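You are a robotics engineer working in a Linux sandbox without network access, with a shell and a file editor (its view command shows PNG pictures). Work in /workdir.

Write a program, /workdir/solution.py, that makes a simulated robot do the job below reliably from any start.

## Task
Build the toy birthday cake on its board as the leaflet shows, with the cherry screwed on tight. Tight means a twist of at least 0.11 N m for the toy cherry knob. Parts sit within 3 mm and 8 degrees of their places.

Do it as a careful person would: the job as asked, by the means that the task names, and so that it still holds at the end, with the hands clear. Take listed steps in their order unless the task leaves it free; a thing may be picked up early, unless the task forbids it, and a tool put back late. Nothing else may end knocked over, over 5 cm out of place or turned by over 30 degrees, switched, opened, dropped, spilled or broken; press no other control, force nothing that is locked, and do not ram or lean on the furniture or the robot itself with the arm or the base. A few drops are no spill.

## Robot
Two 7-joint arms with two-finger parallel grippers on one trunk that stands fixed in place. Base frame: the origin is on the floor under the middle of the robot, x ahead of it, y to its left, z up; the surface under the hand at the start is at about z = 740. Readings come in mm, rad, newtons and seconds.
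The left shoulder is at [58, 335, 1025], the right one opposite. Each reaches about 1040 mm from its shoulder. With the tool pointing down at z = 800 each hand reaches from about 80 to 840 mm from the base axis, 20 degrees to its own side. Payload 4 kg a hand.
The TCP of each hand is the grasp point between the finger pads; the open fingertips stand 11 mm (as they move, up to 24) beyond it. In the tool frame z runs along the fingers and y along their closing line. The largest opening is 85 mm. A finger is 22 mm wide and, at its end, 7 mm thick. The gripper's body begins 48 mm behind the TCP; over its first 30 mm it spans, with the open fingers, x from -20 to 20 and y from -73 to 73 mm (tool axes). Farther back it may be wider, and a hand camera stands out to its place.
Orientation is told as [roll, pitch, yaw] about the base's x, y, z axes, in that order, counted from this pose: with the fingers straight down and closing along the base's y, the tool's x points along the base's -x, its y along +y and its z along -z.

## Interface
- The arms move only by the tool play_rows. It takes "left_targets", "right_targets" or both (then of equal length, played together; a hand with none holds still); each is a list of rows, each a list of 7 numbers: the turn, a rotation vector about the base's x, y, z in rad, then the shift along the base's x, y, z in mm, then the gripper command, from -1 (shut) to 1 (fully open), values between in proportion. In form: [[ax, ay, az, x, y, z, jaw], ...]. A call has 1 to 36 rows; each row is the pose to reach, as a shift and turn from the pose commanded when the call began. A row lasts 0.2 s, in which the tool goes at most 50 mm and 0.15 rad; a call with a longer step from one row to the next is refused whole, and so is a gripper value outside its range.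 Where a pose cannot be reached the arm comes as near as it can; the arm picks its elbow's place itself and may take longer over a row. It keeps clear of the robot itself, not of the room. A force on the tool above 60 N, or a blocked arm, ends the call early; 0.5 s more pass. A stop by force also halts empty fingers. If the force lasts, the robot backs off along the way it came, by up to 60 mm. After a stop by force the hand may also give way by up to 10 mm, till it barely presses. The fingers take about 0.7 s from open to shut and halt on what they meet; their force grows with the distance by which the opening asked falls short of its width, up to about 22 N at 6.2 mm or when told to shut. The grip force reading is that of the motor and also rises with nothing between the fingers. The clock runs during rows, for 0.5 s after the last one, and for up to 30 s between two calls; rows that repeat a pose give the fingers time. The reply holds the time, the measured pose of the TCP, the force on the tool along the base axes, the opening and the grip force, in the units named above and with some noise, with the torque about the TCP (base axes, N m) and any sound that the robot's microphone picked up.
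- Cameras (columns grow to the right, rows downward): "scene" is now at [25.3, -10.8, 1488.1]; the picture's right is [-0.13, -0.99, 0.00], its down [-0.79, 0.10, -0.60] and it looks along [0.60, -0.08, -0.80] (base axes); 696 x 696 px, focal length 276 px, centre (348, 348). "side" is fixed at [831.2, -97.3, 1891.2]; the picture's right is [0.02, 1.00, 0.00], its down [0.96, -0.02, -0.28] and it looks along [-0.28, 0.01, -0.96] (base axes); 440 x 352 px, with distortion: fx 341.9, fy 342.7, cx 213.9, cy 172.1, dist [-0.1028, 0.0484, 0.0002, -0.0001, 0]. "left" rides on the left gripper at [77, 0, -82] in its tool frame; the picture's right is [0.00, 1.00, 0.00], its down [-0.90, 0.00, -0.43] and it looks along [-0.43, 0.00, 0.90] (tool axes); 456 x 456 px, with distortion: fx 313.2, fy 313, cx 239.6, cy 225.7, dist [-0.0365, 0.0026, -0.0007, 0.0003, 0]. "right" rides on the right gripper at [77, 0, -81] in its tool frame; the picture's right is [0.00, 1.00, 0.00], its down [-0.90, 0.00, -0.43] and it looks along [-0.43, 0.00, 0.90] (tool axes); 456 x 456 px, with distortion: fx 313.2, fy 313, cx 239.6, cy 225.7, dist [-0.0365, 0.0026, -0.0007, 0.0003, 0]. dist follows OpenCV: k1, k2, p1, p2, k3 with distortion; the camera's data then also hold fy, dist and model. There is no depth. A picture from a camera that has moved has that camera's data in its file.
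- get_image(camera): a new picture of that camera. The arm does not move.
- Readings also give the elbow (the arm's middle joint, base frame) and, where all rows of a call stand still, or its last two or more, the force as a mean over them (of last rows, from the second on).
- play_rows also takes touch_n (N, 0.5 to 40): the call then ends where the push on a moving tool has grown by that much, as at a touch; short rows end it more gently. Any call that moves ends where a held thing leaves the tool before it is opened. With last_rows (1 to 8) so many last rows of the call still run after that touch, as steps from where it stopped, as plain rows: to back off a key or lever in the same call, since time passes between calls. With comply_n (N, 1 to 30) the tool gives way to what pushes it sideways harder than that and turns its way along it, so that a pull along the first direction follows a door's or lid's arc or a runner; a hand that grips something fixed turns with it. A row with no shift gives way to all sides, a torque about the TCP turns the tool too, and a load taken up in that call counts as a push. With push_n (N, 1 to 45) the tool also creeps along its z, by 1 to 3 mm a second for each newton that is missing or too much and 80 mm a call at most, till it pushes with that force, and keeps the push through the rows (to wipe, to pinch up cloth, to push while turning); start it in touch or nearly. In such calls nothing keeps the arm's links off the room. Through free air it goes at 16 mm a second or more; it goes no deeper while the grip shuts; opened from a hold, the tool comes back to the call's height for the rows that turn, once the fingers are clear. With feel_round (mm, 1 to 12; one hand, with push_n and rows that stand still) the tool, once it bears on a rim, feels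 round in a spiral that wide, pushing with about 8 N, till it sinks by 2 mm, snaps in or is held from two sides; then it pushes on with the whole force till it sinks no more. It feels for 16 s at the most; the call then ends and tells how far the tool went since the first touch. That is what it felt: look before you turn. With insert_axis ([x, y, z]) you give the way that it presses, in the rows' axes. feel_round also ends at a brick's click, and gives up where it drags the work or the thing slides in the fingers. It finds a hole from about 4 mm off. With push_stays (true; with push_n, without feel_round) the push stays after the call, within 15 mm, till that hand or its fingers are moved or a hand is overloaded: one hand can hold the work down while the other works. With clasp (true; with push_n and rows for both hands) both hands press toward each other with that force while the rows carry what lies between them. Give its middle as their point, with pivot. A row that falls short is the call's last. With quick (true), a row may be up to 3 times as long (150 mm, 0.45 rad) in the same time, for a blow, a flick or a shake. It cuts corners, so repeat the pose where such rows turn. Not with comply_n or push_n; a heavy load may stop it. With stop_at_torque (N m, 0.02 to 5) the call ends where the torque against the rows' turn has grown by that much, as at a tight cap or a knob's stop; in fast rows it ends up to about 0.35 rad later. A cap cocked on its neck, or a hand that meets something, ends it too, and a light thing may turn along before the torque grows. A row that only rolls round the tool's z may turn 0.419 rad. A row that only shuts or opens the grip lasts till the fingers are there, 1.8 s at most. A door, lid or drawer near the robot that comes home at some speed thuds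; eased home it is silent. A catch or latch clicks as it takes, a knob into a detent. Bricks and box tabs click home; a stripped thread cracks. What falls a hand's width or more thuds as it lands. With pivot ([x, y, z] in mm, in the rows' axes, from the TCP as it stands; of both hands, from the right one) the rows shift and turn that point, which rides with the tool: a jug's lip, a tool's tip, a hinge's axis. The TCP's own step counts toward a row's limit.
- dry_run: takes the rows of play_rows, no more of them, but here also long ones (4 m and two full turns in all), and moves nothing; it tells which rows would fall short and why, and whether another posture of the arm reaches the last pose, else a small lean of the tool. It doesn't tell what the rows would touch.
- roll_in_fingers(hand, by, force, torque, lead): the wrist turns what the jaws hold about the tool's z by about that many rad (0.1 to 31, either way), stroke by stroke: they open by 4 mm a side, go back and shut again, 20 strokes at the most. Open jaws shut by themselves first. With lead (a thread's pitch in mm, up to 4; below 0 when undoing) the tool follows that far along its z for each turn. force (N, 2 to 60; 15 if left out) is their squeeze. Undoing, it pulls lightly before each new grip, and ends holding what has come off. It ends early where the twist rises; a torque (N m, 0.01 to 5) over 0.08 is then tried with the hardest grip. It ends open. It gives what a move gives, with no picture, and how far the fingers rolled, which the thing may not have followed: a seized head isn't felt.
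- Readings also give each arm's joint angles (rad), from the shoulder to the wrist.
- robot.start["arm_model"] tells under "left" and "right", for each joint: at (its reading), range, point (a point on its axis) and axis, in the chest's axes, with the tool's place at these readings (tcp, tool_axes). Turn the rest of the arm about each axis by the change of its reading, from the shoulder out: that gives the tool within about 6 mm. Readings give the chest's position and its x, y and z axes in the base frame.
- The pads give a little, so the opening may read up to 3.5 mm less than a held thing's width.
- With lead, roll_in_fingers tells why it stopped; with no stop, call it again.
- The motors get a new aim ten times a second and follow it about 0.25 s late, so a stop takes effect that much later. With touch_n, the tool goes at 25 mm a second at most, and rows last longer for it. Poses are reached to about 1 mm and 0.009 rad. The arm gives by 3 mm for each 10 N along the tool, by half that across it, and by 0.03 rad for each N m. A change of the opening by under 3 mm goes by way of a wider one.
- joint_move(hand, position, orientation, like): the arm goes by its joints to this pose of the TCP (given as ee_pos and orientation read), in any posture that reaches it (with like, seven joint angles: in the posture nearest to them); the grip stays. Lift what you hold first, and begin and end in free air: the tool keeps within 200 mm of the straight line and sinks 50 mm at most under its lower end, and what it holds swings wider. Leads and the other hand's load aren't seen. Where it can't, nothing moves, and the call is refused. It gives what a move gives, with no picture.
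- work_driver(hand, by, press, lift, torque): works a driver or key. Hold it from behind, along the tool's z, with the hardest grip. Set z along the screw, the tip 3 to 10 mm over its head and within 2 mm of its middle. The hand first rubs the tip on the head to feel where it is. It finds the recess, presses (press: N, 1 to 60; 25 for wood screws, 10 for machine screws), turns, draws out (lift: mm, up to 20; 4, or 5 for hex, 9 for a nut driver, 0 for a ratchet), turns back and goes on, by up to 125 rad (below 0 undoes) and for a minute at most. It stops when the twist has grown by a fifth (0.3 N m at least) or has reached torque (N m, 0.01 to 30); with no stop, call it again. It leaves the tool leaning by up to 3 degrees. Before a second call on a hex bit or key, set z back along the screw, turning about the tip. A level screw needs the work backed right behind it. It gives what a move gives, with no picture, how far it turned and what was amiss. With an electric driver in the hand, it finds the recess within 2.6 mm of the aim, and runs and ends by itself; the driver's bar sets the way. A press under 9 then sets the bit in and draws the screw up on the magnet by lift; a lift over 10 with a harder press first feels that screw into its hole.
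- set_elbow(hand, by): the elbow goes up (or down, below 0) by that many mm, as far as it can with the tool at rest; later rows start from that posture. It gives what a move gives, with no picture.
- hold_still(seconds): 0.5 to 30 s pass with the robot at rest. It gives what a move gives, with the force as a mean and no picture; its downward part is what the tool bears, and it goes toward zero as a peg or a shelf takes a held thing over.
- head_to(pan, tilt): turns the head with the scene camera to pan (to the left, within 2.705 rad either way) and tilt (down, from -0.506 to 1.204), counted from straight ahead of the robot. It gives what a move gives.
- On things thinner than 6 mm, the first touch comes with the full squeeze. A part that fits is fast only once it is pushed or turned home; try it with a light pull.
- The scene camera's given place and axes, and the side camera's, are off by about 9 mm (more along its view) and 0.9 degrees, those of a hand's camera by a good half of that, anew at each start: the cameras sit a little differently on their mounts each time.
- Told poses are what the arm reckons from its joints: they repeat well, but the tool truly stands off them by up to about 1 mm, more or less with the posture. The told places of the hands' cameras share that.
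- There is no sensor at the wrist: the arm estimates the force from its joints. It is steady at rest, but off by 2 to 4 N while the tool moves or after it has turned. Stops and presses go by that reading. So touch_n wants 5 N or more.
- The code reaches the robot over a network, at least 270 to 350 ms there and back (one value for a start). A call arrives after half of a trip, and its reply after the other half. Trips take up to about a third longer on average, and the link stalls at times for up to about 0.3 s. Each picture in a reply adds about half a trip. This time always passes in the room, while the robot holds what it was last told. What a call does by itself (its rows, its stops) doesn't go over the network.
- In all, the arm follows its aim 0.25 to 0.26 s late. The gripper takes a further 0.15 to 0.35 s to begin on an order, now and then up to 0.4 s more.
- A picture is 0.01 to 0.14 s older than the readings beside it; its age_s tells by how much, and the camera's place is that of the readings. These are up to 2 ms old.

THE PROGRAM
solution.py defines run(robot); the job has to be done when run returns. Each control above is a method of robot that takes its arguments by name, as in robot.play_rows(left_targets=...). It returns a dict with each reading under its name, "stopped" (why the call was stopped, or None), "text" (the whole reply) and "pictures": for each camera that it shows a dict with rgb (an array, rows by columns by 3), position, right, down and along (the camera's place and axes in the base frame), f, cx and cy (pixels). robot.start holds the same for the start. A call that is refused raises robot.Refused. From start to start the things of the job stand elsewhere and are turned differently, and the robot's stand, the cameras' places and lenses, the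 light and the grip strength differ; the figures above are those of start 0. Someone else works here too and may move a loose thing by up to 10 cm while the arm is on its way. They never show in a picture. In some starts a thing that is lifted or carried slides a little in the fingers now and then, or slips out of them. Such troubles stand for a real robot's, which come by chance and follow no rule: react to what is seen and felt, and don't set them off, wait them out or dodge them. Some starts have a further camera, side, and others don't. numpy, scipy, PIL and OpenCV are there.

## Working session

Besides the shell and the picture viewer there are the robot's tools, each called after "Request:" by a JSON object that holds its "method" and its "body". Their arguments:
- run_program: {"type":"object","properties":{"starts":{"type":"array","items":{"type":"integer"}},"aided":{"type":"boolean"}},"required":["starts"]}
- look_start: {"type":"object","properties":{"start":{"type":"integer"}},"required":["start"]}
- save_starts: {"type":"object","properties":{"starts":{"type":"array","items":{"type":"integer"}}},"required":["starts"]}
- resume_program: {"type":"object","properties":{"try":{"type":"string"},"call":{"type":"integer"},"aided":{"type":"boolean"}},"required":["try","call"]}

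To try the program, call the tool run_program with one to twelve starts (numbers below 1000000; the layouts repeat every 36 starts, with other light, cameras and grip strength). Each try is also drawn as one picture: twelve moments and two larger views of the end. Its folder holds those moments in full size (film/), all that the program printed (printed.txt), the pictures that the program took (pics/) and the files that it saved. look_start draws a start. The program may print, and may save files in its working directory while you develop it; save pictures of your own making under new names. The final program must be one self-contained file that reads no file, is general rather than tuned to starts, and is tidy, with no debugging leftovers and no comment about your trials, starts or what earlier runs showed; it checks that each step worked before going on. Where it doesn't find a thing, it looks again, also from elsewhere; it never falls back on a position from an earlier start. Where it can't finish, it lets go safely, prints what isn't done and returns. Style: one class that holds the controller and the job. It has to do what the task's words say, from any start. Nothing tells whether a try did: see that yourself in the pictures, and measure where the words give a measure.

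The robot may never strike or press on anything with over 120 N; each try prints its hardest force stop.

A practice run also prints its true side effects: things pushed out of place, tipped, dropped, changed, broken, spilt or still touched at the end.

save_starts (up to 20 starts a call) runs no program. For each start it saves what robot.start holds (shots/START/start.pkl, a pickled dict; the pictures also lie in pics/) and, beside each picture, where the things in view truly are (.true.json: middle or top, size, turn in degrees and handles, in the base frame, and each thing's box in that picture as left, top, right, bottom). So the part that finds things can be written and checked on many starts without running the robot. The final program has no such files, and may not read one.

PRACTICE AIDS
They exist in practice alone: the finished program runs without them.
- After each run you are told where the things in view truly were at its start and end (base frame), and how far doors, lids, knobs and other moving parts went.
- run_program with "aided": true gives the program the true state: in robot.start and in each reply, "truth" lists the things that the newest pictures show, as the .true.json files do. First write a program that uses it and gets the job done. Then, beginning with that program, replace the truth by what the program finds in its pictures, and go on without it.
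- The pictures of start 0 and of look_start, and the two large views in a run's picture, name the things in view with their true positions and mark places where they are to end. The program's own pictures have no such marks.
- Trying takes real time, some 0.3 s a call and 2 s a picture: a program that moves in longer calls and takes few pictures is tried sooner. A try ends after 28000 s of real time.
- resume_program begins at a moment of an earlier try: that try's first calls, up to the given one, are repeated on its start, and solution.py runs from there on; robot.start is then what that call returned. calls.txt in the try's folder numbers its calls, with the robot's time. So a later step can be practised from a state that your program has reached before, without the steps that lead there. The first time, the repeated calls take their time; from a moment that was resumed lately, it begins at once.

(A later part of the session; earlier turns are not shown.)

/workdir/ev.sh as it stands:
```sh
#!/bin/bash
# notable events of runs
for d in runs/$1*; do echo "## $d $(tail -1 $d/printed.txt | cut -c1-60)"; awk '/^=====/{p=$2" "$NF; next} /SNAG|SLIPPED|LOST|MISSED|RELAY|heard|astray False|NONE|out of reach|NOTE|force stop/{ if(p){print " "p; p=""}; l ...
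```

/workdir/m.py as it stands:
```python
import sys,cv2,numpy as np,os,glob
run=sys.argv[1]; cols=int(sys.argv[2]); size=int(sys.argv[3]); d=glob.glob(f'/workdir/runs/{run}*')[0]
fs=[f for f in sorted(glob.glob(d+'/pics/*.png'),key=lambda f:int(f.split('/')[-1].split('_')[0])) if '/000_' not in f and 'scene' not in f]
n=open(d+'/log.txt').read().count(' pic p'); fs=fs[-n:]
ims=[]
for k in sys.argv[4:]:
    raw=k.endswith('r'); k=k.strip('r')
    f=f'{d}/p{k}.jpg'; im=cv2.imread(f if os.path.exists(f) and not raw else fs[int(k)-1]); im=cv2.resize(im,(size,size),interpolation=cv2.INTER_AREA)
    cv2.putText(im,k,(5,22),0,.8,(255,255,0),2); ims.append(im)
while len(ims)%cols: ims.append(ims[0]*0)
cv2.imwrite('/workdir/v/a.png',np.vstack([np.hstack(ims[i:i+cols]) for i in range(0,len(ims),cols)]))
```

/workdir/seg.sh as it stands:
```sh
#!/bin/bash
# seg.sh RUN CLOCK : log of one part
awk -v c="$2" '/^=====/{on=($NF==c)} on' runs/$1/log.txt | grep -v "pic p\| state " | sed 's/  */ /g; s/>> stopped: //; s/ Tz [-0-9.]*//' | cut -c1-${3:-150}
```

Request:
{"method": "run_program", "body": {"starts": [61,63,64,65,66,67,68,69,70,71,72,73]}}

```text
start 61: the program ran to its end; ended at 1245 s after 488 calls; force stops 0; side effects: none; picture: runs/027_start61/film.png
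truly, at the start (base frame, mm): chocolate toy slice middle [606.0, 273.0, 758.0], turned 107.0 degrees; pink toy slice middle [630.0, -238.0, 758.0], turned 39.0 degrees; chocolate toy slice middle [368.0, -10.0, 758.0], turned 162.0 degrees; pink toy slice middle [546.0, -352.0, 758.0], turned 169.0 degrees; chocolate toy slice middle [569.0, 122.0, 758.0], turned 89.0 degrees; pink toy slice middle [464.0, 101.0, 758.0], turned -179.0 degrees; six-sided toy cake core middle [426.0, -139.0, 793.0], turned 7.0 degrees; toy sponge disc middle [478.0, -493.0, 747.0], turned 135.0 degrees; toy jam disc middle [447.0, -344.0, 744.0], turned -99.0 degrees; toy cream disc middle [663.0, -351.0, 744.0], turned -66.0 degrees; toy sponge disc middle [757.0, -352.0, 747.0], turned 51.0 degrees; toy icing disc middle [684.0, -504.0, 746.0], turned 90.0 degrees; toy berry middle [836.0, 346.0, 761.0], turned -99.0 degrees; toy candle middle [725.0, 285.0, 783.0], turned -90.0 degrees; toy berry middle [663.0, 115.0, 761.0], turned -77.0 degrees; toy candle middle [725.0, 205.0, 783.0], turned -90.0 degrees
truly, at the end (base frame, mm): chocolate toy slice middle [620.0, -101.0, 788.0], turned -93.0 degrees; pink toy slice middle [620.0, 2.0, 788.0], turned 88.0 degrees; chocolate toy slice middle [575.0, -24.0, 788.0], turned 147.0 degrees; pink toy slice middle [664.0, -76.0, 788.0], turned -33.0 degrees; chocolate toy slice middle [665.0, -24.0, 788.0], turned 27.0 degrees; pink toy slice middle [576.0, -76.0, 788.0], turned -153.0 degrees; six-sided toy cake core middle [620.0, -49.0, 823.0], turned 29.0 degrees; toy sponge disc middle [620.0, -49.0, 845.0], turned 177.0 degrees; toy jam disc middle [620.0, -49.0, 824.0], turned -66.0 degrees; toy cream disc middle [620.0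, -49.0, 833.0], turned -48.0 degrees; toy sponge disc middle [620.0, -49.0, 813.0], turned 106.0 degrees; toy icing disc middle [620.0, -49.0, 858.0], turned 138.0 degrees; toy berry middle [667.0, -23.0, 813.0], turned 170.0 degrees; toy candle middle [621.0, 3.0, 829.0], turned -120.0 degrees; toy berry middle [620.0, -103.0, 813.0], turned -69.0 degrees; toy candle middle [574.0, -77.0, 829.0], turned -120.0 degrees
Looking for the pink slice.
The cake is built and the cherry is tight.

start 63: the program ran to its end; ended at 1282 s after 524 calls; force stops 0; side effects: none; picture: runs/027_start63/film.png
truly, at the start (base frame, mm): chocolate toy slice middle [609.0, 368.0, 758.0], turned 39.0 degrees; pink toy slice middle [334.0, -187.0, 758.0], turned 170.0 degrees; chocolate toy slice middle [578.0, 131.0, 758.0], turned 149.0 degrees; pink toy slice middle [602.0, -569.0, 758.0], turned -110.0 degrees; chocolate toy slice middle [441.0, 30.0, 758.0], turned -166.0 degrees; pink toy slice middle [338.0, 158.0, 758.0], turned -129.0 degrees; six-sided toy cake core middle [567.0, -314.0, 793.0], turned 3.0 degrees; toy sponge disc middle [670.0, -329.0, 747.0], turned 98.0 degrees; toy jam disc middle [663.0, -446.0, 744.0], turned -104.0 degrees; toy cream disc middle [441.0, -131.0, 744.0], turned 34.0 degrees; toy sponge disc middle [750.0, -361.0, 747.0], turned 98.0 degrees; toy icing disc middle [736.0, -538.0, 746.0], turned -77.0 degrees; toy berry middle [777.0, 204.0, 761.0], turned -148.0 degrees; toy candle middle [698.0, 261.0, 783.0], turned -87.0 degrees; toy berry middle [763.0, -134.0, 761.0], turned 171.0 degrees; toy candle middle [703.0, 181.0, 783.0], turned -87.0 degrees
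truly, at the end (base frame, mm): chocolate toy slice middle [665.0, -74.0, 788.0], turned 27.0 degrees; pink toy slice middle [665.0, -125.0, 788.0], turned -33.0 degrees; chocolate toy slice middle [576.0, -74.0, 788.0], turned 146.0 degrees; pink toy slice middle [620.0, -49.0, 788.0], turned 86.0 degrees; chocolate toy slice middle [620.0, -151.0, 788.0], turned -93.0 degrees; pink toy slice middle [576.0, -126.0, 788.0], turned -153.0 degrees; six-sided toy cake core middle [620.0, -100.0, 823.0], turned 28.0 degrees; toy sponge disc middle [620.0, -100.0, 845.0], turned 124.0 degrees; toy jam disc middle [620.0, -100.0, 824.0], turned -71.0 degrees; toy cream disc middle [620.0, -100.0, 833.0], turned 30.0 degrees; toy sponge disc middle [621.0, -100.0, 813.0], turned 132.0 degrees; toy icing disc middle [621.0, -100.0, 858.0], turned -35.0 degrees; toy berry middle [666.0, -73.0, 813.0], turned 160.0 degrees; toy candle middle [574.0, -127.0, 829.0], turned -103.0 degrees; toy berry middle [620.0, -154.0, 813.0], turned -122.0 degrees; toy candle middle [621.0, -47.0, 829.0], turned -132.0 degrees
The cake is built and the cherry is tight.

start 64: the program ran to its end; ended at 1251 s after 492 calls; force stops 0; side effects: none; picture: runs/027_start64/film.png
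truly, at the start (base frame, mm): chocolate toy slice middle [387.0, 308.0, 758.0], turned 164.0 degrees; pink toy slice middle [528.0, -133.0, 758.0], turned 56.0 degrees; chocolate toy slice middle [640.0, 528.0, 758.0], turned -71.0 degrees; pink toy slice middle [705.0, -336.0, 758.0], turned -48.0 degrees; chocolate toy slice middle [609.0, 341.0, 758.0], turned 69.0 degrees; pink toy slice middle [513.0, 418.0, 758.0], turned -8.0 degrees; six-sided toy cake core middle [333.0, -137.0, 793.0], turned 29.0 degrees; toy sponge disc middle [715.0, -47.0, 747.0], turned -105.0 degrees; toy jam disc middle [548.0, -341.0, 744.0], turned 82.0 degrees; toy cream disc middle [805.0, -33.0, 744.0], turned 96.0 degrees; toy sponge disc middle [540.0, -11.0, 747.0], turned -177.0 degrees; toy icing disc middle [707.0, -147.0, 746.0], turned 57.0 degrees; toy berry middle [761.0, 311.0, 761.0], turned -142.0 degrees; toy candle middle [725.0, 485.0, 783.0], turned -90.0 degrees; toy berry middle [383.0, 384.0, 761.0], turned 70.0 degrees; toy candle middle [725.0, 405.0, 783.0], turned -90.0 degrees
truly, at the end (base frame, mm): chocolate toy slice middle [665.0, 176.0, 788.0], turned 27.0 degrees; pink toy slice middle [665.0, 125.0, 788.0], turned -33.0 degrees; chocolate toy slice middle [576.0, 176.0, 788.0], turned 147.0 degrees; pink toy slice middle [620.0, 202.0, 788.0], turned 86.0 degrees; chocolate toy slice middle [620.0, 99.0, 788.0], turned -93.0 degrees; pink toy slice middle [576.0, 125.0, 788.0], turned -153.0 degrees; six-sided toy cake core middle [620.0, 151.0, 823.0], turned 90.0 degrees; toy sponge disc middle [620.0, 151.0, 845.0], turned -89.0 degrees; toy jam disc middle [620.0, 151.0, 824.0], turned 156.0 degrees; toy cream disc middle [620.0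, 151.0, 833.0], turned 114.0 degrees; toy sponge disc middle [620.0, 151.0, 813.0], turned -152.0 degrees; toy icing disc middle [620.0, 151.0, 858.0], turned 89.0 degrees; toy berry middle [621.0, 97.0, 813.0], turned -28.0 degrees; toy candle middle [667.0, 124.0, 829.0], turned -120.0 degrees; toy berry middle [666.0, 178.0, 813.0], turned 41.0 degrees; toy candle middle [621.0, 204.0, 829.0], turned -105.0 degrees
The cake is built and the cherry is tight.

start 65: the program ran to its end; ended at 1311 s after 536 calls; force stops 0; side effects: none; picture: runs/027_start65/film.png
truly, at the start (base frame, mm): chocolate toy slice middle [352.0, 179.0, 758.0], turned 175.0 degrees; pink toy slice middle [369.0, -194.0, 758.0], turned -126.0 degrees; chocolate toy slice middle [825.0, 142.0, 758.0], turned -138.0 degrees; pink toy slice middle [491.0, -327.0, 758.0], turned -113.0 degrees; chocolate toy slice middle [533.0, 51.0, 758.0], turned -6.0 degrees; pink toy slice middle [636.0, 239.0, 758.0], turned -78.0 degrees; six-sided toy cake core middle [570.0, -431.0, 793.0], turned 47.0 degrees; toy sponge disc middle [717.0, -481.0, 747.0], turned 77.0 degrees; toy jam disc middle [595.0, -639.0, 744.0], turned -75.0 degrees; toy cream disc middle [834.0, -490.0, 744.0], turned -121.0 degrees; toy sponge disc middle [608.0, -528.0, 747.0], turned -68.0 degrees; toy icing disc middle [697.0, -317.0, 746.0], turned 114.0 degrees; toy berry middle [661.0, 58.0, 761.0], turned -147.0 degrees; toy candle middle [719.0, 182.0, 783.0], turned -87.0 degrees; toy berry middle [441.0, -4.0, 761.0], turned -151.0 degrees; toy candle middle [722.0, 102.0, 783.0], turned -87.0 degrees
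truly, at the end (base frame, mm): chocolate toy slice middle [576.0, -124.0, 788.0], turned 147.0 degrees; pink toy slice middle [665.0, -176.0, 788.0], turned -33.0 degrees; chocolate toy slice middle [664.0, -124.0, 788.0], turned 28.0 degrees; pink toy slice middle [620.0, -99.0, 788.0], turned 87.0 degrees; chocolate toy slice middle [621.0, -201.0, 788.0], turned -92.0 degrees; pink toy slice middle [576.0, -176.0, 788.0], turned -154.0 degrees; six-sided toy cake core middle [620.0, -150.0, 823.0], turned 89.0 degrees; toy sponge disc middle [620.0, -150.0, 813.0], turned 134.0 degrees; toy jam disc middle [620.0, -150.0, 824.0], turned -26.0 degrees; toy cream disc middle [620.0, -150.0, 833.0], turned -86.0 degrees; toy sponge disc middle [620.0, -150.0, 845.0], turned -26.0 degrees; toy icing disc middle [620.0, -150.0, 858.0], turned 132.0 degrees; toy berry middle [666.0, -123.0, 813.0], turned 83.0 degrees; toy candle middle [620.0, -97.0, 829.0], turned -110.0 degrees; toy berry middle [621.0, -203.0, 813.0], turned 179.0 degrees; toy candle middle [574.0, -176.0, 829.0], turned -118.0 degrees
Looking for the pink slice.
Looking for the candle.
The cake is built and the cherry is tight.

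start 66: the program ran to its end; ended at 1233 s after 489 calls; force stops 0; side effects: none; picture: runs/027_start66/film.png
truly, at the start (base frame, mm): chocolate toy slice middle [517.0, 137.0, 758.0], turned -104.0 degrees; pink toy slice middle [726.0, -481.0, 758.0], turned -118.0 degrees; chocolate toy slice middle [532.0, 245.0, 758.0], turned 75.0 degrees; pink toy slice middle [566.0, -250.0, 758.0], turned 148.0 degrees; chocolate toy slice middle [486.0, 349.0, 758.0], turned 129.0 degrees; pink toy slice middle [645.0, 185.0, 758.0], turned -102.0 degrees; six-sided toy cake core middle [416.0, 29.0, 793.0], turned -37.0 degrees; toy sponge disc middle [409.0, -520.0, 747.0], turned 69.0 degrees; toy jam disc middle [727.0, -326.0, 744.0], turned 13.0 degrees; toy cream disc middle [728.0, -238.0, 744.0], turned 155.0 degrees; toy sponge disc middle [522.0, -516.0, 747.0], turned 117.0 degrees; toy icing disc middle [517.0, -363.0, 746.0], turned 19.0 degrees; toy berry middle [869.0, 298.0, 761.0], turned -131.0 degrees; toy candle middle [725.0, 285.0, 783.0], turned -90.0 degrees; toy berry middle [769.0, 402.0, 761.0], turned -26.0 degrees; toy candle middle [725.0, 205.0, 783.0], turned -90.0 degrees
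truly, at the end (base frame, mm): chocolate toy slice middle [576.0, -25.0, 788.0], turned 147.0 degrees; pink toy slice middle [576.0, -76.0, 788.0], turned -154.0 degrees; chocolate toy slice middle [620.0, -102.0, 788.0], turned -93.0 degrees; pink toy slice middle [620.0, 1.0, 788.0], turned 88.0 degrees; chocolate toy slice middle [664.0, -25.0, 788.0], turned 28.0 degrees; pink toy slice middle [665.0, -76.0, 788.0], turned -32.0 degrees; six-sided toy cake core middle [620.0, -51.0, 823.0], turned -33.0 degrees; toy sponge disc middle [620.0, -51.0, 813.0], turned 155.0 degrees; toy jam disc middle [620.0, -51.0, 824.0], turned 38.0 degrees; toy cream disc middle [620.0, -51.0, 833.0], turned 173.0 degrees; toy sponge disc middle [620.0, -51.0, 845.0], turned 164.0 degrees; toy icing disc middle [620.0, -51.0, 858.0], turned 51.0 degrees; toy berry middle [574.0, -23.0, 813.0], turned -160.0 degrees; toy candle middle [620.0, 3.0, 829.0], turned -120.0 degrees; toy berry middle [666.0, -25.0, 813.0], turned -55.0 degrees; toy candle middle [574.0, -77.0, 829.0], turned -120.0 degrees
Looking for the pink slice.
The cake is built and the cherry is tight.

start 67: the program ran to its end; ended at 1182 s after 473 calls; force stops 0; side effects: none; picture: runs/027_start67/film.png
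truly, at the start (base frame, mm): chocolate toy slice middle [472.0, 16.0, 758.0], turned -83.0 degrees; pink toy slice middle [341.0, -525.0, 758.0], turned 53.0 degrees; chocolate toy slice middle [572.0, 268.0, 758.0], turned -65.0 degrees; pink toy slice middle [438.0, -291.0, 758.0], turned -21.0 degrees; chocolate toy slice middle [816.0, 176.0, 758.0], turned 137.0 degrees; pink toy slice middle [438.0, 122.0, 758.0], turned 159.0 degrees; six-sided toy cake core middle [532.0, -424.0, 793.0], turned 85.0 degrees; toy sponge disc middle [595.0, -317.0, 747.0], turned -160.0 degrees; toy jam disc middle [720.0, -327.0, 744.0], turned -124.0 degrees; toy cream disc middle [834.0, -457.0, 744.0], turned 129.0 degrees; toy sponge disc middle [752.0, -561.0, 747.0], turned -162.0 degrees; toy icing disc middle [633.0, -422.0, 746.0], turned 99.0 degrees; toy berry middle [566.0, 161.0, 761.0], turned -72.0 degrees; toy candle middle [733.0, 170.0, 783.0], turned -91.0 degrees; toy berry middle [505.0, 86.0, 761.0], turned 180.0 degrees; toy candle middle [731.0, 90.0, 783.0], turned -91.0 degrees
truly, at the end (base frame, mm): chocolate toy slice middle [620.0, -201.0, 788.0], turned -93.0 degrees; pink toy slice middle [620.0, -99.0, 788.0], turned 86.0 degrees; chocolate toy slice middle [576.0, -124.0, 788.0], turned 146.0 degrees; pink toy slice middle [665.0, -176.0, 788.0], turned -33.0 degrees; chocolate toy slice middle [665.0, -124.0, 788.0], turned 27.0 degrees; pink toy slice middle [576.0, -175.0, 788.0], turned -154.0 degrees; six-sided toy cake core middle [620.0, -149.0, 823.0], turned 88.0 degrees; toy sponge disc middle [620.0, -149.0, 813.0], turned -128.0 degrees; toy jam disc middle [619.0, -149.0, 824.0], turned -106.0 degrees; toy cream disc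 middle [620.0, -149.0, 833.0], turned 147.0 degrees; toy sponge disc middle [620.0, -150.0, 845.0], turned -121.0 degrees; toy icing disc middle [620.0, -150.0, 858.0], turned 133.0 degrees; toy berry middle [574.0, -123.0, 813.0], turned -87.0 degrees; toy candle middle [574.0, -176.0, 829.0], turned -122.0 degrees; toy berry middle [620.0, -203.0, 813.0], turned 150.0 degrees; toy candle middle [620.0, -97.0, 829.0], turned -122.0 degrees
The cake is built and the cherry is tight.

start 68: the program ran to its end; ended at 1369 s after 550 calls; force stops 0; side effects: none; picture: runs/027_start68/film.png
truly, at the start (base frame, mm): chocolate toy slice middle [470.0, 78.0, 758.0], turned 156.0 degrees; pink toy slice middle [420.0, -248.0, 758.0], turned 60.0 degrees; chocolate toy slice middle [597.0, 90.0, 758.0], turned -50.0 degrees; pink toy slice middle [573.0, -309.0, 758.0], turned -179.0 degrees; chocolate toy slice middle [410.0, -84.0, 758.0], turned -8.0 degrees; pink toy slice middle [484.0, 317.0, 758.0], turned -45.0 degrees; six-sided toy cake core middle [570.0, -528.0, 793.0], turned -100.0 degrees; toy sponge disc middle [645.0, -291.0, 747.0], turned 5.0 degrees; toy jam disc middle [762.0, -605.0, 744.0], turned 173.0 degrees; toy cream disc middle [747.0, -299.0, 744.0], turned 87.0 degrees; toy sponge disc middle [310.0, -263.0, 747.0], turned 59.0 degrees; toy icing disc middle [660.0, -474.0, 746.0], turned -125.0 degrees; toy berry middle [573.0, 234.0, 761.0], turned 35.0 degrees; toy candle middle [715.0, 214.0, 783.0], turned -93.0 degrees; toy berry middle [803.0, 156.0, 761.0], turned 37.0 degrees; toy candle middle [710.0, 134.0, 783.0], turned -93.0 degrees
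truly, at the end (base frame, mm): chocolate toy slice middle [619.0, -152.0, 788.0], turned -93.0 degrees; pink toy slice middle [575.0, -126.0, 788.0], turned -153.0 degrees; chocolate toy slice middle [664.0, -76.0, 788.0], turned 27.0 degrees; pink toy slice middle [664.0, -127.0, 788.0], turned -32.0 degrees; chocolate toy slice middle [575.0, -75.0, 788.0], turned 146.0 degrees; pink toy slice middle [620.0, -50.0, 788.0], turned 86.0 degrees; six-sided toy cake core middle [619.0, -101.0, 823.0], turned -31.0 degrees; toy sponge disc middle [620.0, -101.0, 813.0], turned 39.0 degrees; toy jam disc middle [620.0, -101.0, 824.0], turned -139.0 degrees; toy cream disc middle [619.0, -100.0, 833.0], turned 106.0 degrees; toy sponge disc middle [619.0, -101.0, 845.0], turned 87.0 degrees; toy icing disc middle [619.0, -101.0, 858.0], turned -83.0 degrees; toy berry middle [574.0, -74.0, 813.0], turned 18.0 degrees; toy candle middle [620.0, -47.0, 829.0], turned -124.0 degrees; toy berry middle [665.0, -75.0, 813.0], turned -8.0 degrees; toy candle middle [573.0, -127.0, 829.0], turned -132.0 degrees
The cake is built and the cherry is tight.

start 69: the program ran to its end; ended at 1287 s after 484 calls; force stops 0; side effects: none; picture: runs/027_start69/film.png
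truly, at the start (base frame, mm): chocolate toy slice middle [878.0, 292.0, 758.0], turned 8.0 degrees; pink toy slice middle [472.0, -346.0, 758.0], turned -111.0 degrees; chocolate toy slice middle [421.0, 53.0, 758.0], turned -36.0 degrees; pink toy slice middle [589.0, -187.0, 758.0], turned 173.0 degrees; chocolate toy slice middle [572.0, 212.0, 758.0], turned -34.0 degrees; pink toy slice middle [443.0, 241.0, 758.0], turned 143.0 degrees; six-sided toy cake core middle [580.0, -292.0, 793.0], turned -93.0 degrees; toy sponge disc middle [649.0, -519.0, 747.0], turned 15.0 degrees; toy jam disc middle [469.0, -186.0, 744.0], turned -130.0 degrees; toy cream disc middle [796.0, -321.0, 744.0], turned -172.0 degrees; toy sponge disc middle [676.0, -265.0, 747.0], turned 119.0 degrees; toy icing disc middle [571.0, -384.0, 746.0], turned -31.0 degrees; toy berry middle [647.0, 472.0, 761.0], turned -176.0 degrees; toy candle middle [775.0, 335.0, 783.0], turned -90.0 degrees; toy berry middle [814.0, 66.0, 761.0], turned 14.0 degrees; toy candle middle [775.0, 255.0, 783.0], turned -90.0 degrees
truly, at the end (base frame, mm): chocolate toy slice middle [714.0, 26.0, 788.0], turned 29.0 degrees; pink toy slice middle [714.0, -25.0, 788.0], turned -32.0 degrees; chocolate toy slice middle [670.0, -51.0, 788.0], turned -93.0 degrees; pink toy slice middle [670.0, 52.0, 788.0], turned 87.0 degrees; chocolate toy slice middle [625.0, 26.0, 788.0], turned 147.0 degrees; pink toy slice middle [625.0, -25.0, 788.0], turned -153.0 degrees; six-sided toy cake core middle [670.0, 0.0, 823.0], turned -92.0 degrees; toy sponge disc middle [670.0, 1.0, 845.0], turned 60.0 degrees; toy jam disc middle [671.0, 0.0, 824.0], turned -108.0 degrees; toy cream disc middle [670.0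, 0.0, 833.0], turned -142.0 degrees; toy sponge disc middle [671.0, 0.0, 813.0], turned 135.0 degrees; toy icing disc middle [670.0, 1.0, 858.0], turned 0.0 degrees; toy berry middle [624.0, 27.0, 813.0], turned 138.0 degrees; toy candle middle [716.0, -26.0, 829.0], turned -120.0 degrees; toy berry middle [716.0, 27.0, 813.0], turned -31.0 degrees; toy candle middle [670.0, 54.0, 829.0], turned -150.0 degrees
Looking for the pink slice.
The cake is built and the cherry is tight.

start 70: the program ran to its end; ended at 1396 s after 565 calls; force stops 0; side effects: none; picture: runs/027_start70/film.png
truly, at the start (base frame, mm): chocolate toy slice middle [559.0, 329.0, 758.0], turned -1.0 degrees; pink toy slice middle [410.0, 151.0, 758.0], turned -27.0 degrees; chocolate toy slice middle [541.0, 425.0, 758.0], turned 7.0 degrees; pink toy slice middle [431.0, -24.0, 758.0], turned -152.0 degrees; chocolate toy slice middle [403.0, 287.0, 758.0], turned -165.0 degrees; pink toy slice middle [522.0, 528.0, 758.0], turned -29.0 degrees; six-sided toy cake core middle [588.0, -199.0, 793.0], turned -127.0 degrees; toy sponge disc middle [589.0, -48.0, 747.0], turned 174.0 degrees; toy jam disc middle [693.0, -313.0, 744.0], turned -179.0 degrees; toy cream disc middle [472.0, -269.0, 744.0], turned 37.0 degrees; toy sponge disc middle [778.0, -227.0, 747.0], turned -38.0 degrees; toy icing disc middle [671.0, -88.0, 746.0], turned 107.0 degrees; toy berry middle [807.0, 458.0, 761.0], turned 108.0 degrees; toy candle middle [725.0, 473.0, 783.0], turned -93.0 degrees; toy berry middle [601.0, 465.0, 761.0], turned 20.0 degrees; toy candle middle [720.0, 393.0, 783.0], turned -93.0 degrees
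truly, at the end (base frame, mm): chocolate toy slice middle [575.0, 176.0, 788.0], turned 147.0 degrees; pink toy slice middle [576.0, 125.0, 788.0], turned -153.0 degrees; chocolate toy slice middle [664.0, 176.0, 788.0], turned 27.0 degrees; pink toy slice middle [620.0, 202.0, 788.0], turned 86.0 degrees; chocolate toy slice middle [620.0, 100.0, 788.0], turned -93.0 degrees; pink toy slice middle [664.0, 125.0, 788.0], turned -33.0 degrees; six-sided toy cake core middle [620.0, 150.0, 823.0], turned -91.0 degrees; toy sponge disc middle [620.0, 151.0, 813.0], turned -168.0 degrees; toy jam disc middle [620.0, 151.0, 824.0], turned -132.0 degrees; toy cream disc middle [620.0, 151.0, 833.0], turned 78.0 degrees; toy sponge disc middle [620.0, 151.0, 845.0], turned -4.0 degrees; toy icing disc middle [620.0, 151.0, 858.0], turned 124.0 degrees; toy berry middle [574.0, 177.0, 813.0], turned 78.0 degrees; toy candle middle [574.0, 124.0, 829.0], turned -139.0 degrees; toy berry middle [666.0, 177.0, 813.0], turned -15.0 degrees; toy candle middle [621.0, 204.0, 829.0], turned -108.0 degrees
Looking for the berry.
Looking for the berry.
The cake is built and the cherry is tight.

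start 71: the program ran to its end; ended at 1384 s after 519 calls; force stops 0; side effects: none; picture: runs/027_start71/film.png
truly, at the start (base frame, mm): chocolate toy slice middle [448.0, 151.0, 758.0], turned 69.0 degrees; pink toy slice middle [647.0, -318.0, 758.0], turned -93.0 degrees; chocolate toy slice middle [947.0, 331.0, 758.0], turned -180.0 degrees; pink toy slice middle [502.0, -416.0, 758.0], turned 123.0 degrees; chocolate toy slice middle [553.0, 243.0, 758.0], turned 100.0 degrees; pink toy slice middle [485.0, 56.0, 758.0], turned 56.0 degrees; six-sided toy cake core middle [729.0, -489.0, 793.0], turned -89.0 degrees; toy sponge disc middle [494.0, -213.0, 747.0], turned -37.0 degrees; toy jam disc middle [908.0, -290.0, 744.0], turned 58.0 degrees; toy cream disc middle [482.0, -323.0, 744.0], turned -79.0 degrees; toy sponge disc middle [774.0, -216.0, 747.0], turned -153.0 degrees; toy icing disc middle [648.0, -201.0, 746.0], turned 68.0 degrees; toy berry middle [726.0, 190.0, 761.0], turned 133.0 degrees; toy candle middle [776.0, 330.0, 783.0], turned -90.0 degrees; toy berry middle [633.0, 330.0, 761.0], turned 166.0 degrees; toy candle middle [776.0, 250.0, 783.0], turned -90.0 degrees
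truly, at the end (base frame, mm): chocolate toy slice middle [670.0, -51.0, 788.0], turned -93.0 degrees; pink toy slice middle [714.0, -25.0, 788.0], turned -32.0 degrees; chocolate toy slice middle [625.0, 26.0, 788.0], turned 147.0 degrees; pink toy slice middle [670.0, 52.0, 788.0], turned 87.0 degrees; chocolate toy slice middle [714.0, 26.0, 788.0], turned 28.0 degrees; pink toy slice middle [625.0, -25.0, 788.0], turned -153.0 degrees; six-sided toy cake core middle [670.0, 0.0, 823.0], turned -32.0 degrees; toy sponge disc middle [670.0, 0.0, 845.0], turned -11.0 degrees; toy jam disc middle [670.0, 0.0, 824.0], turned 71.0 degrees; toy cream disc middle [670.0, 0.0, 833.0], turned -79.0 degrees; toy sponge disc middle [670.0, 0.0, 813.0], turned -132.0 degrees; toy icing disc middle [670.0, 0.0, 858.0], turned 89.0 degrees; toy berry middle [716.0, 26.0, 813.0], turned 133.0 degrees; toy candle middle [715.0, -26.0, 829.0], turned -116.0 degrees; toy berry middle [624.0, 27.0, 813.0], turned 135.0 degrees; toy candle middle [623.0, -27.0, 829.0], turned -75.0 degrees
The chocolate slice slipped out of the fingers.
Looking for the chocolate slice.
The pink slice slipped out of the fingers.
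Looking for the pink slice.
The cake is built and the cherry is tight.

start 72: the program ran to its end; ended at 1250 s after 492 calls; force stops 0; side effects: none; picture: runs/027_start72/film.png
truly, at the start (base frame, mm): chocolate toy slice middle [489.0, 141.0, 758.0], turned 114.0 degrees; pink toy slice middle [411.0, -269.0, 758.0], turned 111.0 degrees; chocolate toy slice middle [663.0, 274.0, 758.0], turned -12.0 degrees; pink toy slice middle [550.0, -246.0, 758.0], turned 143.0 degrees; chocolate toy slice middle [603.0, 122.0, 758.0], turned 75.0 degrees; pink toy slice middle [569.0, 329.0, 758.0], turned -172.0 degrees; six-sided toy cake core middle [659.0, -560.0, 793.0], turned -180.0 degrees; toy sponge disc middle [613.0, -382.0, 747.0], turned -70.0 degrees; toy jam disc middle [571.0, -503.0, 744.0], turned 135.0 degrees; toy cream disc middle [822.0, -287.0, 744.0], turned 179.0 degrees; toy sponge disc middle [719.0, -299.0, 747.0], turned 15.0 degrees; toy icing disc middle [432.0, -365.0, 746.0], turned -148.0 degrees; toy berry middle [682.0, 134.0, 761.0], turned 109.0 degrees; toy candle middle [746.0, 274.0, 783.0], turned -89.0 degrees; toy berry middle [468.0, 275.0, 761.0], turned 0.0 degrees; toy candle middle [747.0, 194.0, 783.0], turned -89.0 degrees
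truly, at the end (base frame, mm): chocolate toy slice middle [576.0, -24.0, 788.0], turned 147.0 degrees; pink toy slice middle [576.0, -76.0, 788.0], turned -153.0 degrees; chocolate toy slice middle [664.0, -24.0, 788.0], turned 28.0 degrees; pink toy slice middle [620.0, 2.0, 788.0], turned 87.0 degrees; chocolate toy slice middle [621.0, -100.0, 788.0], turned -93.0 degrees; pink toy slice middle [665.0, -76.0, 788.0], turned -33.0 degrees; six-sided toy cake core middle [620.0, -50.0, 823.0], turned -150.0 degrees; toy sponge disc middle [620.0, -50.0, 813.0], turned -15.0 degrees; toy jam disc middle [620.0, -50.0, 824.0], turned -177.0 degrees; toy cream disc middle [620.0, -50.0, 833.0], turned -156.0 degrees; toy sponge disc middle [620.0, -50.0, 845.0], turned 41.0 degrees; toy icing disc middle [620.0, -49.0, 858.0], turned -115.0 degrees; toy berry middle [574.0, -23.0, 813.0], turned 94.0 degrees; toy candle middle [621.0, 4.0, 829.0], turned -120.0 degrees; toy berry middle [621.0, -103.0, 813.0], turned 8.0 degrees; toy candle middle [666.0, -76.0, 829.0], turned -119.0 degrees
The cake is built and the cherry is tight.

start 73: the program ran to its end; ended at 1193 s after 461 calls; force stops 0; side effects: none; picture: runs/027_start73/film.png
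truly, at the start (base frame, mm): chocolate toy slice middle [436.0, -1.0, 758.0], turned -24.0 degrees; pink toy slice middle [817.0, -287.0, 758.0], turned 38.0 degrees; chocolate toy slice middle [480.0, 138.0, 758.0], turned -18.0 degrees; pink toy slice middle [622.0, -182.0, 758.0], turned -153.0 degrees; chocolate toy slice middle [899.0, 331.0, 758.0], turned 97.0 degrees; pink toy slice middle [641.0, 215.0, 758.0], turned 92.0 degrees; six-sided toy cake core middle [749.0, -490.0, 793.0], turned -122.0 degrees; toy sponge disc middle [548.0, -359.0, 747.0], turned 164.0 degrees; toy jam disc middle [682.0, -359.0, 744.0], turned 40.0 degrees; toy cream disc middle [716.0, -201.0, 744.0], turned 19.0 degrees; toy sponge disc middle [524.0, -208.0, 747.0], turned 87.0 degrees; toy icing disc middle [912.0, -324.0, 746.0], turned -18.0 degrees; toy berry middle [619.0, 336.0, 761.0], turned -140.0 degrees; toy candle middle [775.0, 335.0, 783.0], turned -90.0 degrees; toy berry middle [725.0, 240.0, 761.0], turned -1.0 degrees; toy candle middle [775.0, 255.0, 783.0], turned -90.0 degrees
truly, at the end (base frame, mm): chocolate toy slice middle [626.0, 26.0, 788.0], turned 148.0 degrees; pink toy slice middle [670.0, 52.0, 788.0], turned 86.0 degrees; chocolate toy slice middle [670.0, -51.0, 788.0], turned -92.0 degrees; pink toy slice middle [714.0, -25.0, 788.0], turned -31.0 degrees; chocolate toy slice middle [715.0, 26.0, 788.0], turned 27.0 degrees; pink toy slice middle [626.0, -25.0, 788.0], turned -153.0 degrees; six-sided toy cake core middle [671.0, 1.0, 823.0], turned -92.0 degrees; toy sponge disc middle [671.0, 1.0, 845.0], turned -164.0 degrees; toy jam disc middle [671.0, 1.0, 824.0], turned 81.0 degrees; toy cream disc middle [671.0, 1.0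, 833.0], turned 36.0 degrees; toy sponge disc middle [671.0, 1.0, 813.0], turned 112.0 degrees; toy icing disc middle [671.0, 1.0, 858.0], turned 16.0 degrees; toy berry middle [671.0, -53.0, 813.0], turned -110.0 degrees; toy candle middle [624.0, -26.0, 829.0], turned -90.0 degrees; toy berry middle [716.0, 26.0, 813.0], turned -1.0 degrees; toy candle middle [716.0, -26.0, 829.0], turned -119.0 degrees
Looking for the jam disc.
The cake is built and the cherry is tight.
```

```bash
cd /workdir; cp -r src old/src_027; ./ev.sh 027 | grep -v "SLIPPED\|RELAY" | awk '/^##/{print substr($0,9,11); next} /^ [a-z]/{p=$0; next} /SNAG/&&NF<6{next} {if(p)print p; p=""; print substr($0,1,130)}'; grep -h "  cherry" runs/027*/log.txt | cut -c1-50 | tr '\n' ' '
```

```text
027_start61
 pink 306.6
  LOST pink slice [463.3 101.7 739.5]
  NOTE review p30 0.00 [574.3 -75.1 769.4] lean 0 | 1.00 [424.8  26.7 775.4] lean 179 | 0
027_start63
027_start64
027_start65
 pink 295.9
  LOST pink slice [ 490.6 -328.7  740. ]
  NOTE review p29 0.00 [619.9 -97.3 770. ] lean 0 | 0.94 [ 450.7 -279.9  776.1] lean 179 | 0
 candle 1200.7
  LOST candle [ 573.8 -176.1  792. ]
  found candle NONE
  NOTE review p78 0.68 [ 574.  -176.2  792. ] lean 0 | 0.56 [ 573.1 -176.1  791.1] lean 0 | 0
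027_start66
 pink 333.4
  MISSED
  LOST pink slice [ 726.1 -482.4  740.1]
  NOTE review p30 0.00 [574.4 -76.8 769.9] lean 0 | 0.94 [ 663.6 -491.7  776. ] lean 180 | 0
027_start67
027_start68
027_start69
 pink 300.6
  MISSED
  LOST pink slice [ 588.  -185.8  739.7]
  NOTE review p29 0.00 [670.8  53.6 769.9] lean 0 | 0.99 [ 535.9 -236.2  775.8] lean 180 | 0
027_start70
 berry 887.6
  LOST berry [600.1 463.8 739.5]
  NOTE review p58 0.00 [665.8 176.5 791.5] lean 0 | 0.53 [593.  504.8 739.5] lean 0 | 0.51 [583.7 522.3 743. ] lean 52 | 0
  NOTE review p66 0.00 [665.7 176.6 791.5] lean 0 | 0.43 [603.1 454.4 739.5] lean 0 | 0.50 [601.2 459.3 734.5] lean 17 | 17
  found berry NONE
  NOTE review p74 0.07 [665.7 176.7 791.5] lean 0 | 0.64 [611.7 414.9 754.7] lean 99 | 99
  LOST berry [480.3  -0.1 766.1]
  NOTE review p80 0.00 [665.7 176.6 791.5] lean 0 | 0.65 [466.  -23.7 755. ] lean 103 | 0.67 [466.  -24.9 758.7] lean 110 | 110
027_start71
 chocolate 191.3
  LOST chocolate slice [945.6 332.  788.7]
  astray False [0.33, 0.32, 0.2, -0.01, 0.69, -0.85, -2.36]
  NOTE review p21 0.00 [624.1  26.7 770.3] lean 0 | 0.66 [949.8 336.1 776.3] lean 179 | 0.74 [950.7 336.3 741. ] lean 2 | 2
 pink 433.1
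  LOST pink slice [486.   56.3 790.5]
  astray False [0.04, 0.18, 0.26, 0.31, -0.22, -0.47, -1.18]
  NOTE review p36 0.00 [624.  -26.2 770.3] lean 0 | 0.81 [463.9  45.9 776.4] lean 179 | 0
 berry 1104.8
  pressed -2.2 NOTE
 berry 1159.5
  pressed -1.6 NOTE
027_start72
027_start73
 jam 459.3
  LOST jam disc [ 682.4 -358.6  740.5]
  NOTE review p42 0.00 [671.2   0.9 820.4] lean 0 | 0.95 [ 703.7 -435.1  740.4] lean 0 | 0
  cherry p60 sup 0.91 [-0.2  0.5 -0. ]   cherry p58 sup 0.88 [ 0.3 -0.1 -0.4]   cherry p60 sup 0.93 [-0.1 -0.2  0.1]   cherry p62 sup 0.86 [-0.1  0.2 -0.4]   cherry p60 sup 0.95 [0.1 0.5 0.2]   cherry p56 sup 0.96 [ 0.2  0.3 -0.1]   cherry p59 sup 0.95 [-0.4 -0.2  0.3]   cherry p62 sup 0.93 [-0.   0.5 -0.3]   cherry p56 sup 0.93 [ 0.  -0.3 -0.1]   cherry p66 sup 0.89 [-0.1  0.1 -0.2]   cherry p58 sup 0.90 [ 0.3  0.1 -0.4]   cherry p60 sup 0.94 [0.3 0.  0.1] 
```

```bash
cd /workdir; ./seg.sh 027_start70 887.6 | grep -v "^ \. " | cut -c1-150 | head -40; ./seg.sh 027_start71 1104.8 | cut -c1-170 | tail -14; grep -h "  pressed" runs/02[467]*/log.txt | awk '{print $2}' | sort -n | tr '\n' ' ' | awk '{for(i=1;i<=12;i++)printf "%s ",$i; printf "... %s ... ",$(int(NF/2)); for(i=NF-8;i<=NF;i++)printf "%s ",$i; print NF}'; python3 m.py 027_start70 5 360 57 58 59 60 66 67 68 74 75 76
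```

```text
===== berry 887.6
 plan 0.1 (direct 0.1) ('left', 0) -7 [600.1 463.8 739.5] pick 0.0 
 confirm p57 sup 0.13 bel 0.00 seen 1.00 [-6.7 -9.1 0. ]
 LOST berry [600.1 463.8 739.5]
 found berry 0.48 3 [593. 504.8 739.5] 0
 NOTE review p58 0.00 [665.8 176.5 791.5] lean 0 | 0.53 [593. 504.8 739.5] lean 0 | 0.51 [583.7 522.3 743. ] lean 52 | 0
 found berry 0.63 2 [593.6 490.6 755.3] 101
 found berry 0.4 3 [603.1 454.4 739.5] 0
 NOTE review p66 0.00 [665.7 176.6 791.5] lean 0 | 0.43 [603.1 454.4 739.5] lean 0 | 0.50 [601.2 459.3 734.5] lean 17 | 17
 found berry NONE
 found berry 0.58 2 [611.7 414.9 754.7] 100
 NOTE review p74 0.07 [665.7 176.7 791.5] lean 0 | 0.64 [611.7 414.9 754.7] lean 99 | 99
 plan 13.3 (direct 43.5) ('left', 0) 98 [611.7 414.9 754.7] pick 0.0 ('RELAY', array([480. , 0. , 754.6]), 100)
 confirm p77 sup 0.44 bel 0.15 seen 1.00 [ 4. -6.8 -0.5]
 hold p78 0.35 [-0. 0.1 0. ] -0.0 0.64 [ 0.2 0.1 11.2] 30.8 SLIPPED
 plan 7.3 (direct 7.3) ('left', 0) 38 [480.3 -0.1 766.1] pick 3.2 
 confirm p79 sup 0.23 bel 0.00 seen 1.00 [-7. -1.2 -0.1]
 LOST berry [480.3 -0.1 766.1]
 found berry 0.59 3 [466. -23.7 755. ] 103
 NOTE review p80 0.00 [665.7 176.6 791.5] lean 0 | 0.65 [466. -23.7 755. ] lean 103 | 0.67 [466. -24.9 758.7] lean 110 | 110
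 plan 13.5 (direct 44.5) ('right', 0) 105 [466. -24.9 758.7] pick 0.2 ('RELAY', array([480. , 0. , 754.6]), 100)
 confirm p83 sup 0.92 bel 0.76 seen 1.00 [-0.7 0.8 0.2]
 hold p84 0.86 [0. 0. 0.] -0.0 0.93 [-0. 0. 0.] -2.2 
 plan 7.3 (direct 7.3) ('left', 0) 38 [480.1 0.4 755. ] pick 3.2 
 confirm p85 sup 0.89 bel 0.89 seen 1.00 [ 2.4 1.8 -1.1]
 setting 1.8
 hold p86 0.69 [1.1 0. 0.2] -0.0 0.79 [-0. -0.1 0.7] -4.2 
 board p86 sup 0.56 seen 0.76 [-0.1 -0.3 -0.1] sup 0.64 seen 0.76 [ 0. -1. -0.2]
 left 2.7 [0.5 0. ]
 seated p87 sup 0.77 bel 0.75 seen 0.83 [-0.7 -0.2 0. ] lean 0.0 | sup 0.77 bel 0.75 seen 0.83 [-0.7 0. -0. ] lean 0.8 |
 pressed -1.1 
 board p68 sup 0.52 seen 0.56 [-0.6 -0.4 -0.4] sup 0.52 seen 0.56 [-0.6 -0.4 -0.4]
 . 1137.3 l 3 [713.9 25.2 851.4] e [ 0.3 0. -0.7] F [-0.3 -0.5 -0.2] gap 21.6 f 33.0
 . 1140.0 l 9 [713.9 25.2 834.4] e [0.8 0.7 1.1] F [1.6 1.6 2.9] gap 21.6 f 32.8 7
 left 2.1 [0.5 0. ]
 . 1141.3 l 2 [713.9 25.2 832.4] e [0.8 0.6 1.5] F [1.3 2.6 3.7] gap 21.6 f 33.0
 . 1143.1 l 2 [713.9 25.2 832.4] e [-0.5 -0.5 0.8] F [-0.8 -0.9 -0.9] gap 30.4 f 0.0
 . 1144.8 l 4 [713.9 25.2 882.4] e [-0.7 0.2 -0.2] F [ 0.7 -0.9 -1.2] gap 30.4 f 0.2
 . 1147.0 l 2 [713.7 25.2 882.3] e [-0.3 0.2 0.2] F [ 0.1 -0.7 -1.5] gap 85.2 f 0.1
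 seated p69 sup 0.73 bel 0.73 seen 1.00 [-0.4 -0.1 0. ] lean 0.0 | sup 0.93 bel 0.93 seen 1.00 [0.2 0. 5.2] lean 3.4 |
 . 1152.9 l 20 [715.9 32.8 930.3] e [ 0.7 -0.4 1.3] F [ 0.7 2. -0.3] gap 85.2 f 0.1
 . 1154.9 l 6 [715.9 32.8 877.8] e [-0.6 -0.2 -0.9] F [ 0.8 0. -1.5] gap 0.0 f 26.6
 . 1158.2 l 12 [715.9 32.8 853.8] e [0.1 0.4 1.8] F [-0.6 0.8 5.6] gap 0.0 f 23.3 7
 pressed -2.2 NOTE
 . 1159.5 l 2 [715.9 32.8 877.8] e [-0.1 0.7 -0.6] F [-2.3 0.9 0.2] gap 0.0 f 26.4
-2.2 -1.6 -1.1 -1.0 -0.9 -0.9 -0.8 -0.8 -0.8 -0.8 -0.8 -0.7 ... -0.3 ... 0.5 0.5 0.5 0.5 0.5 0.6 0.6 0.6 1.1 105
```

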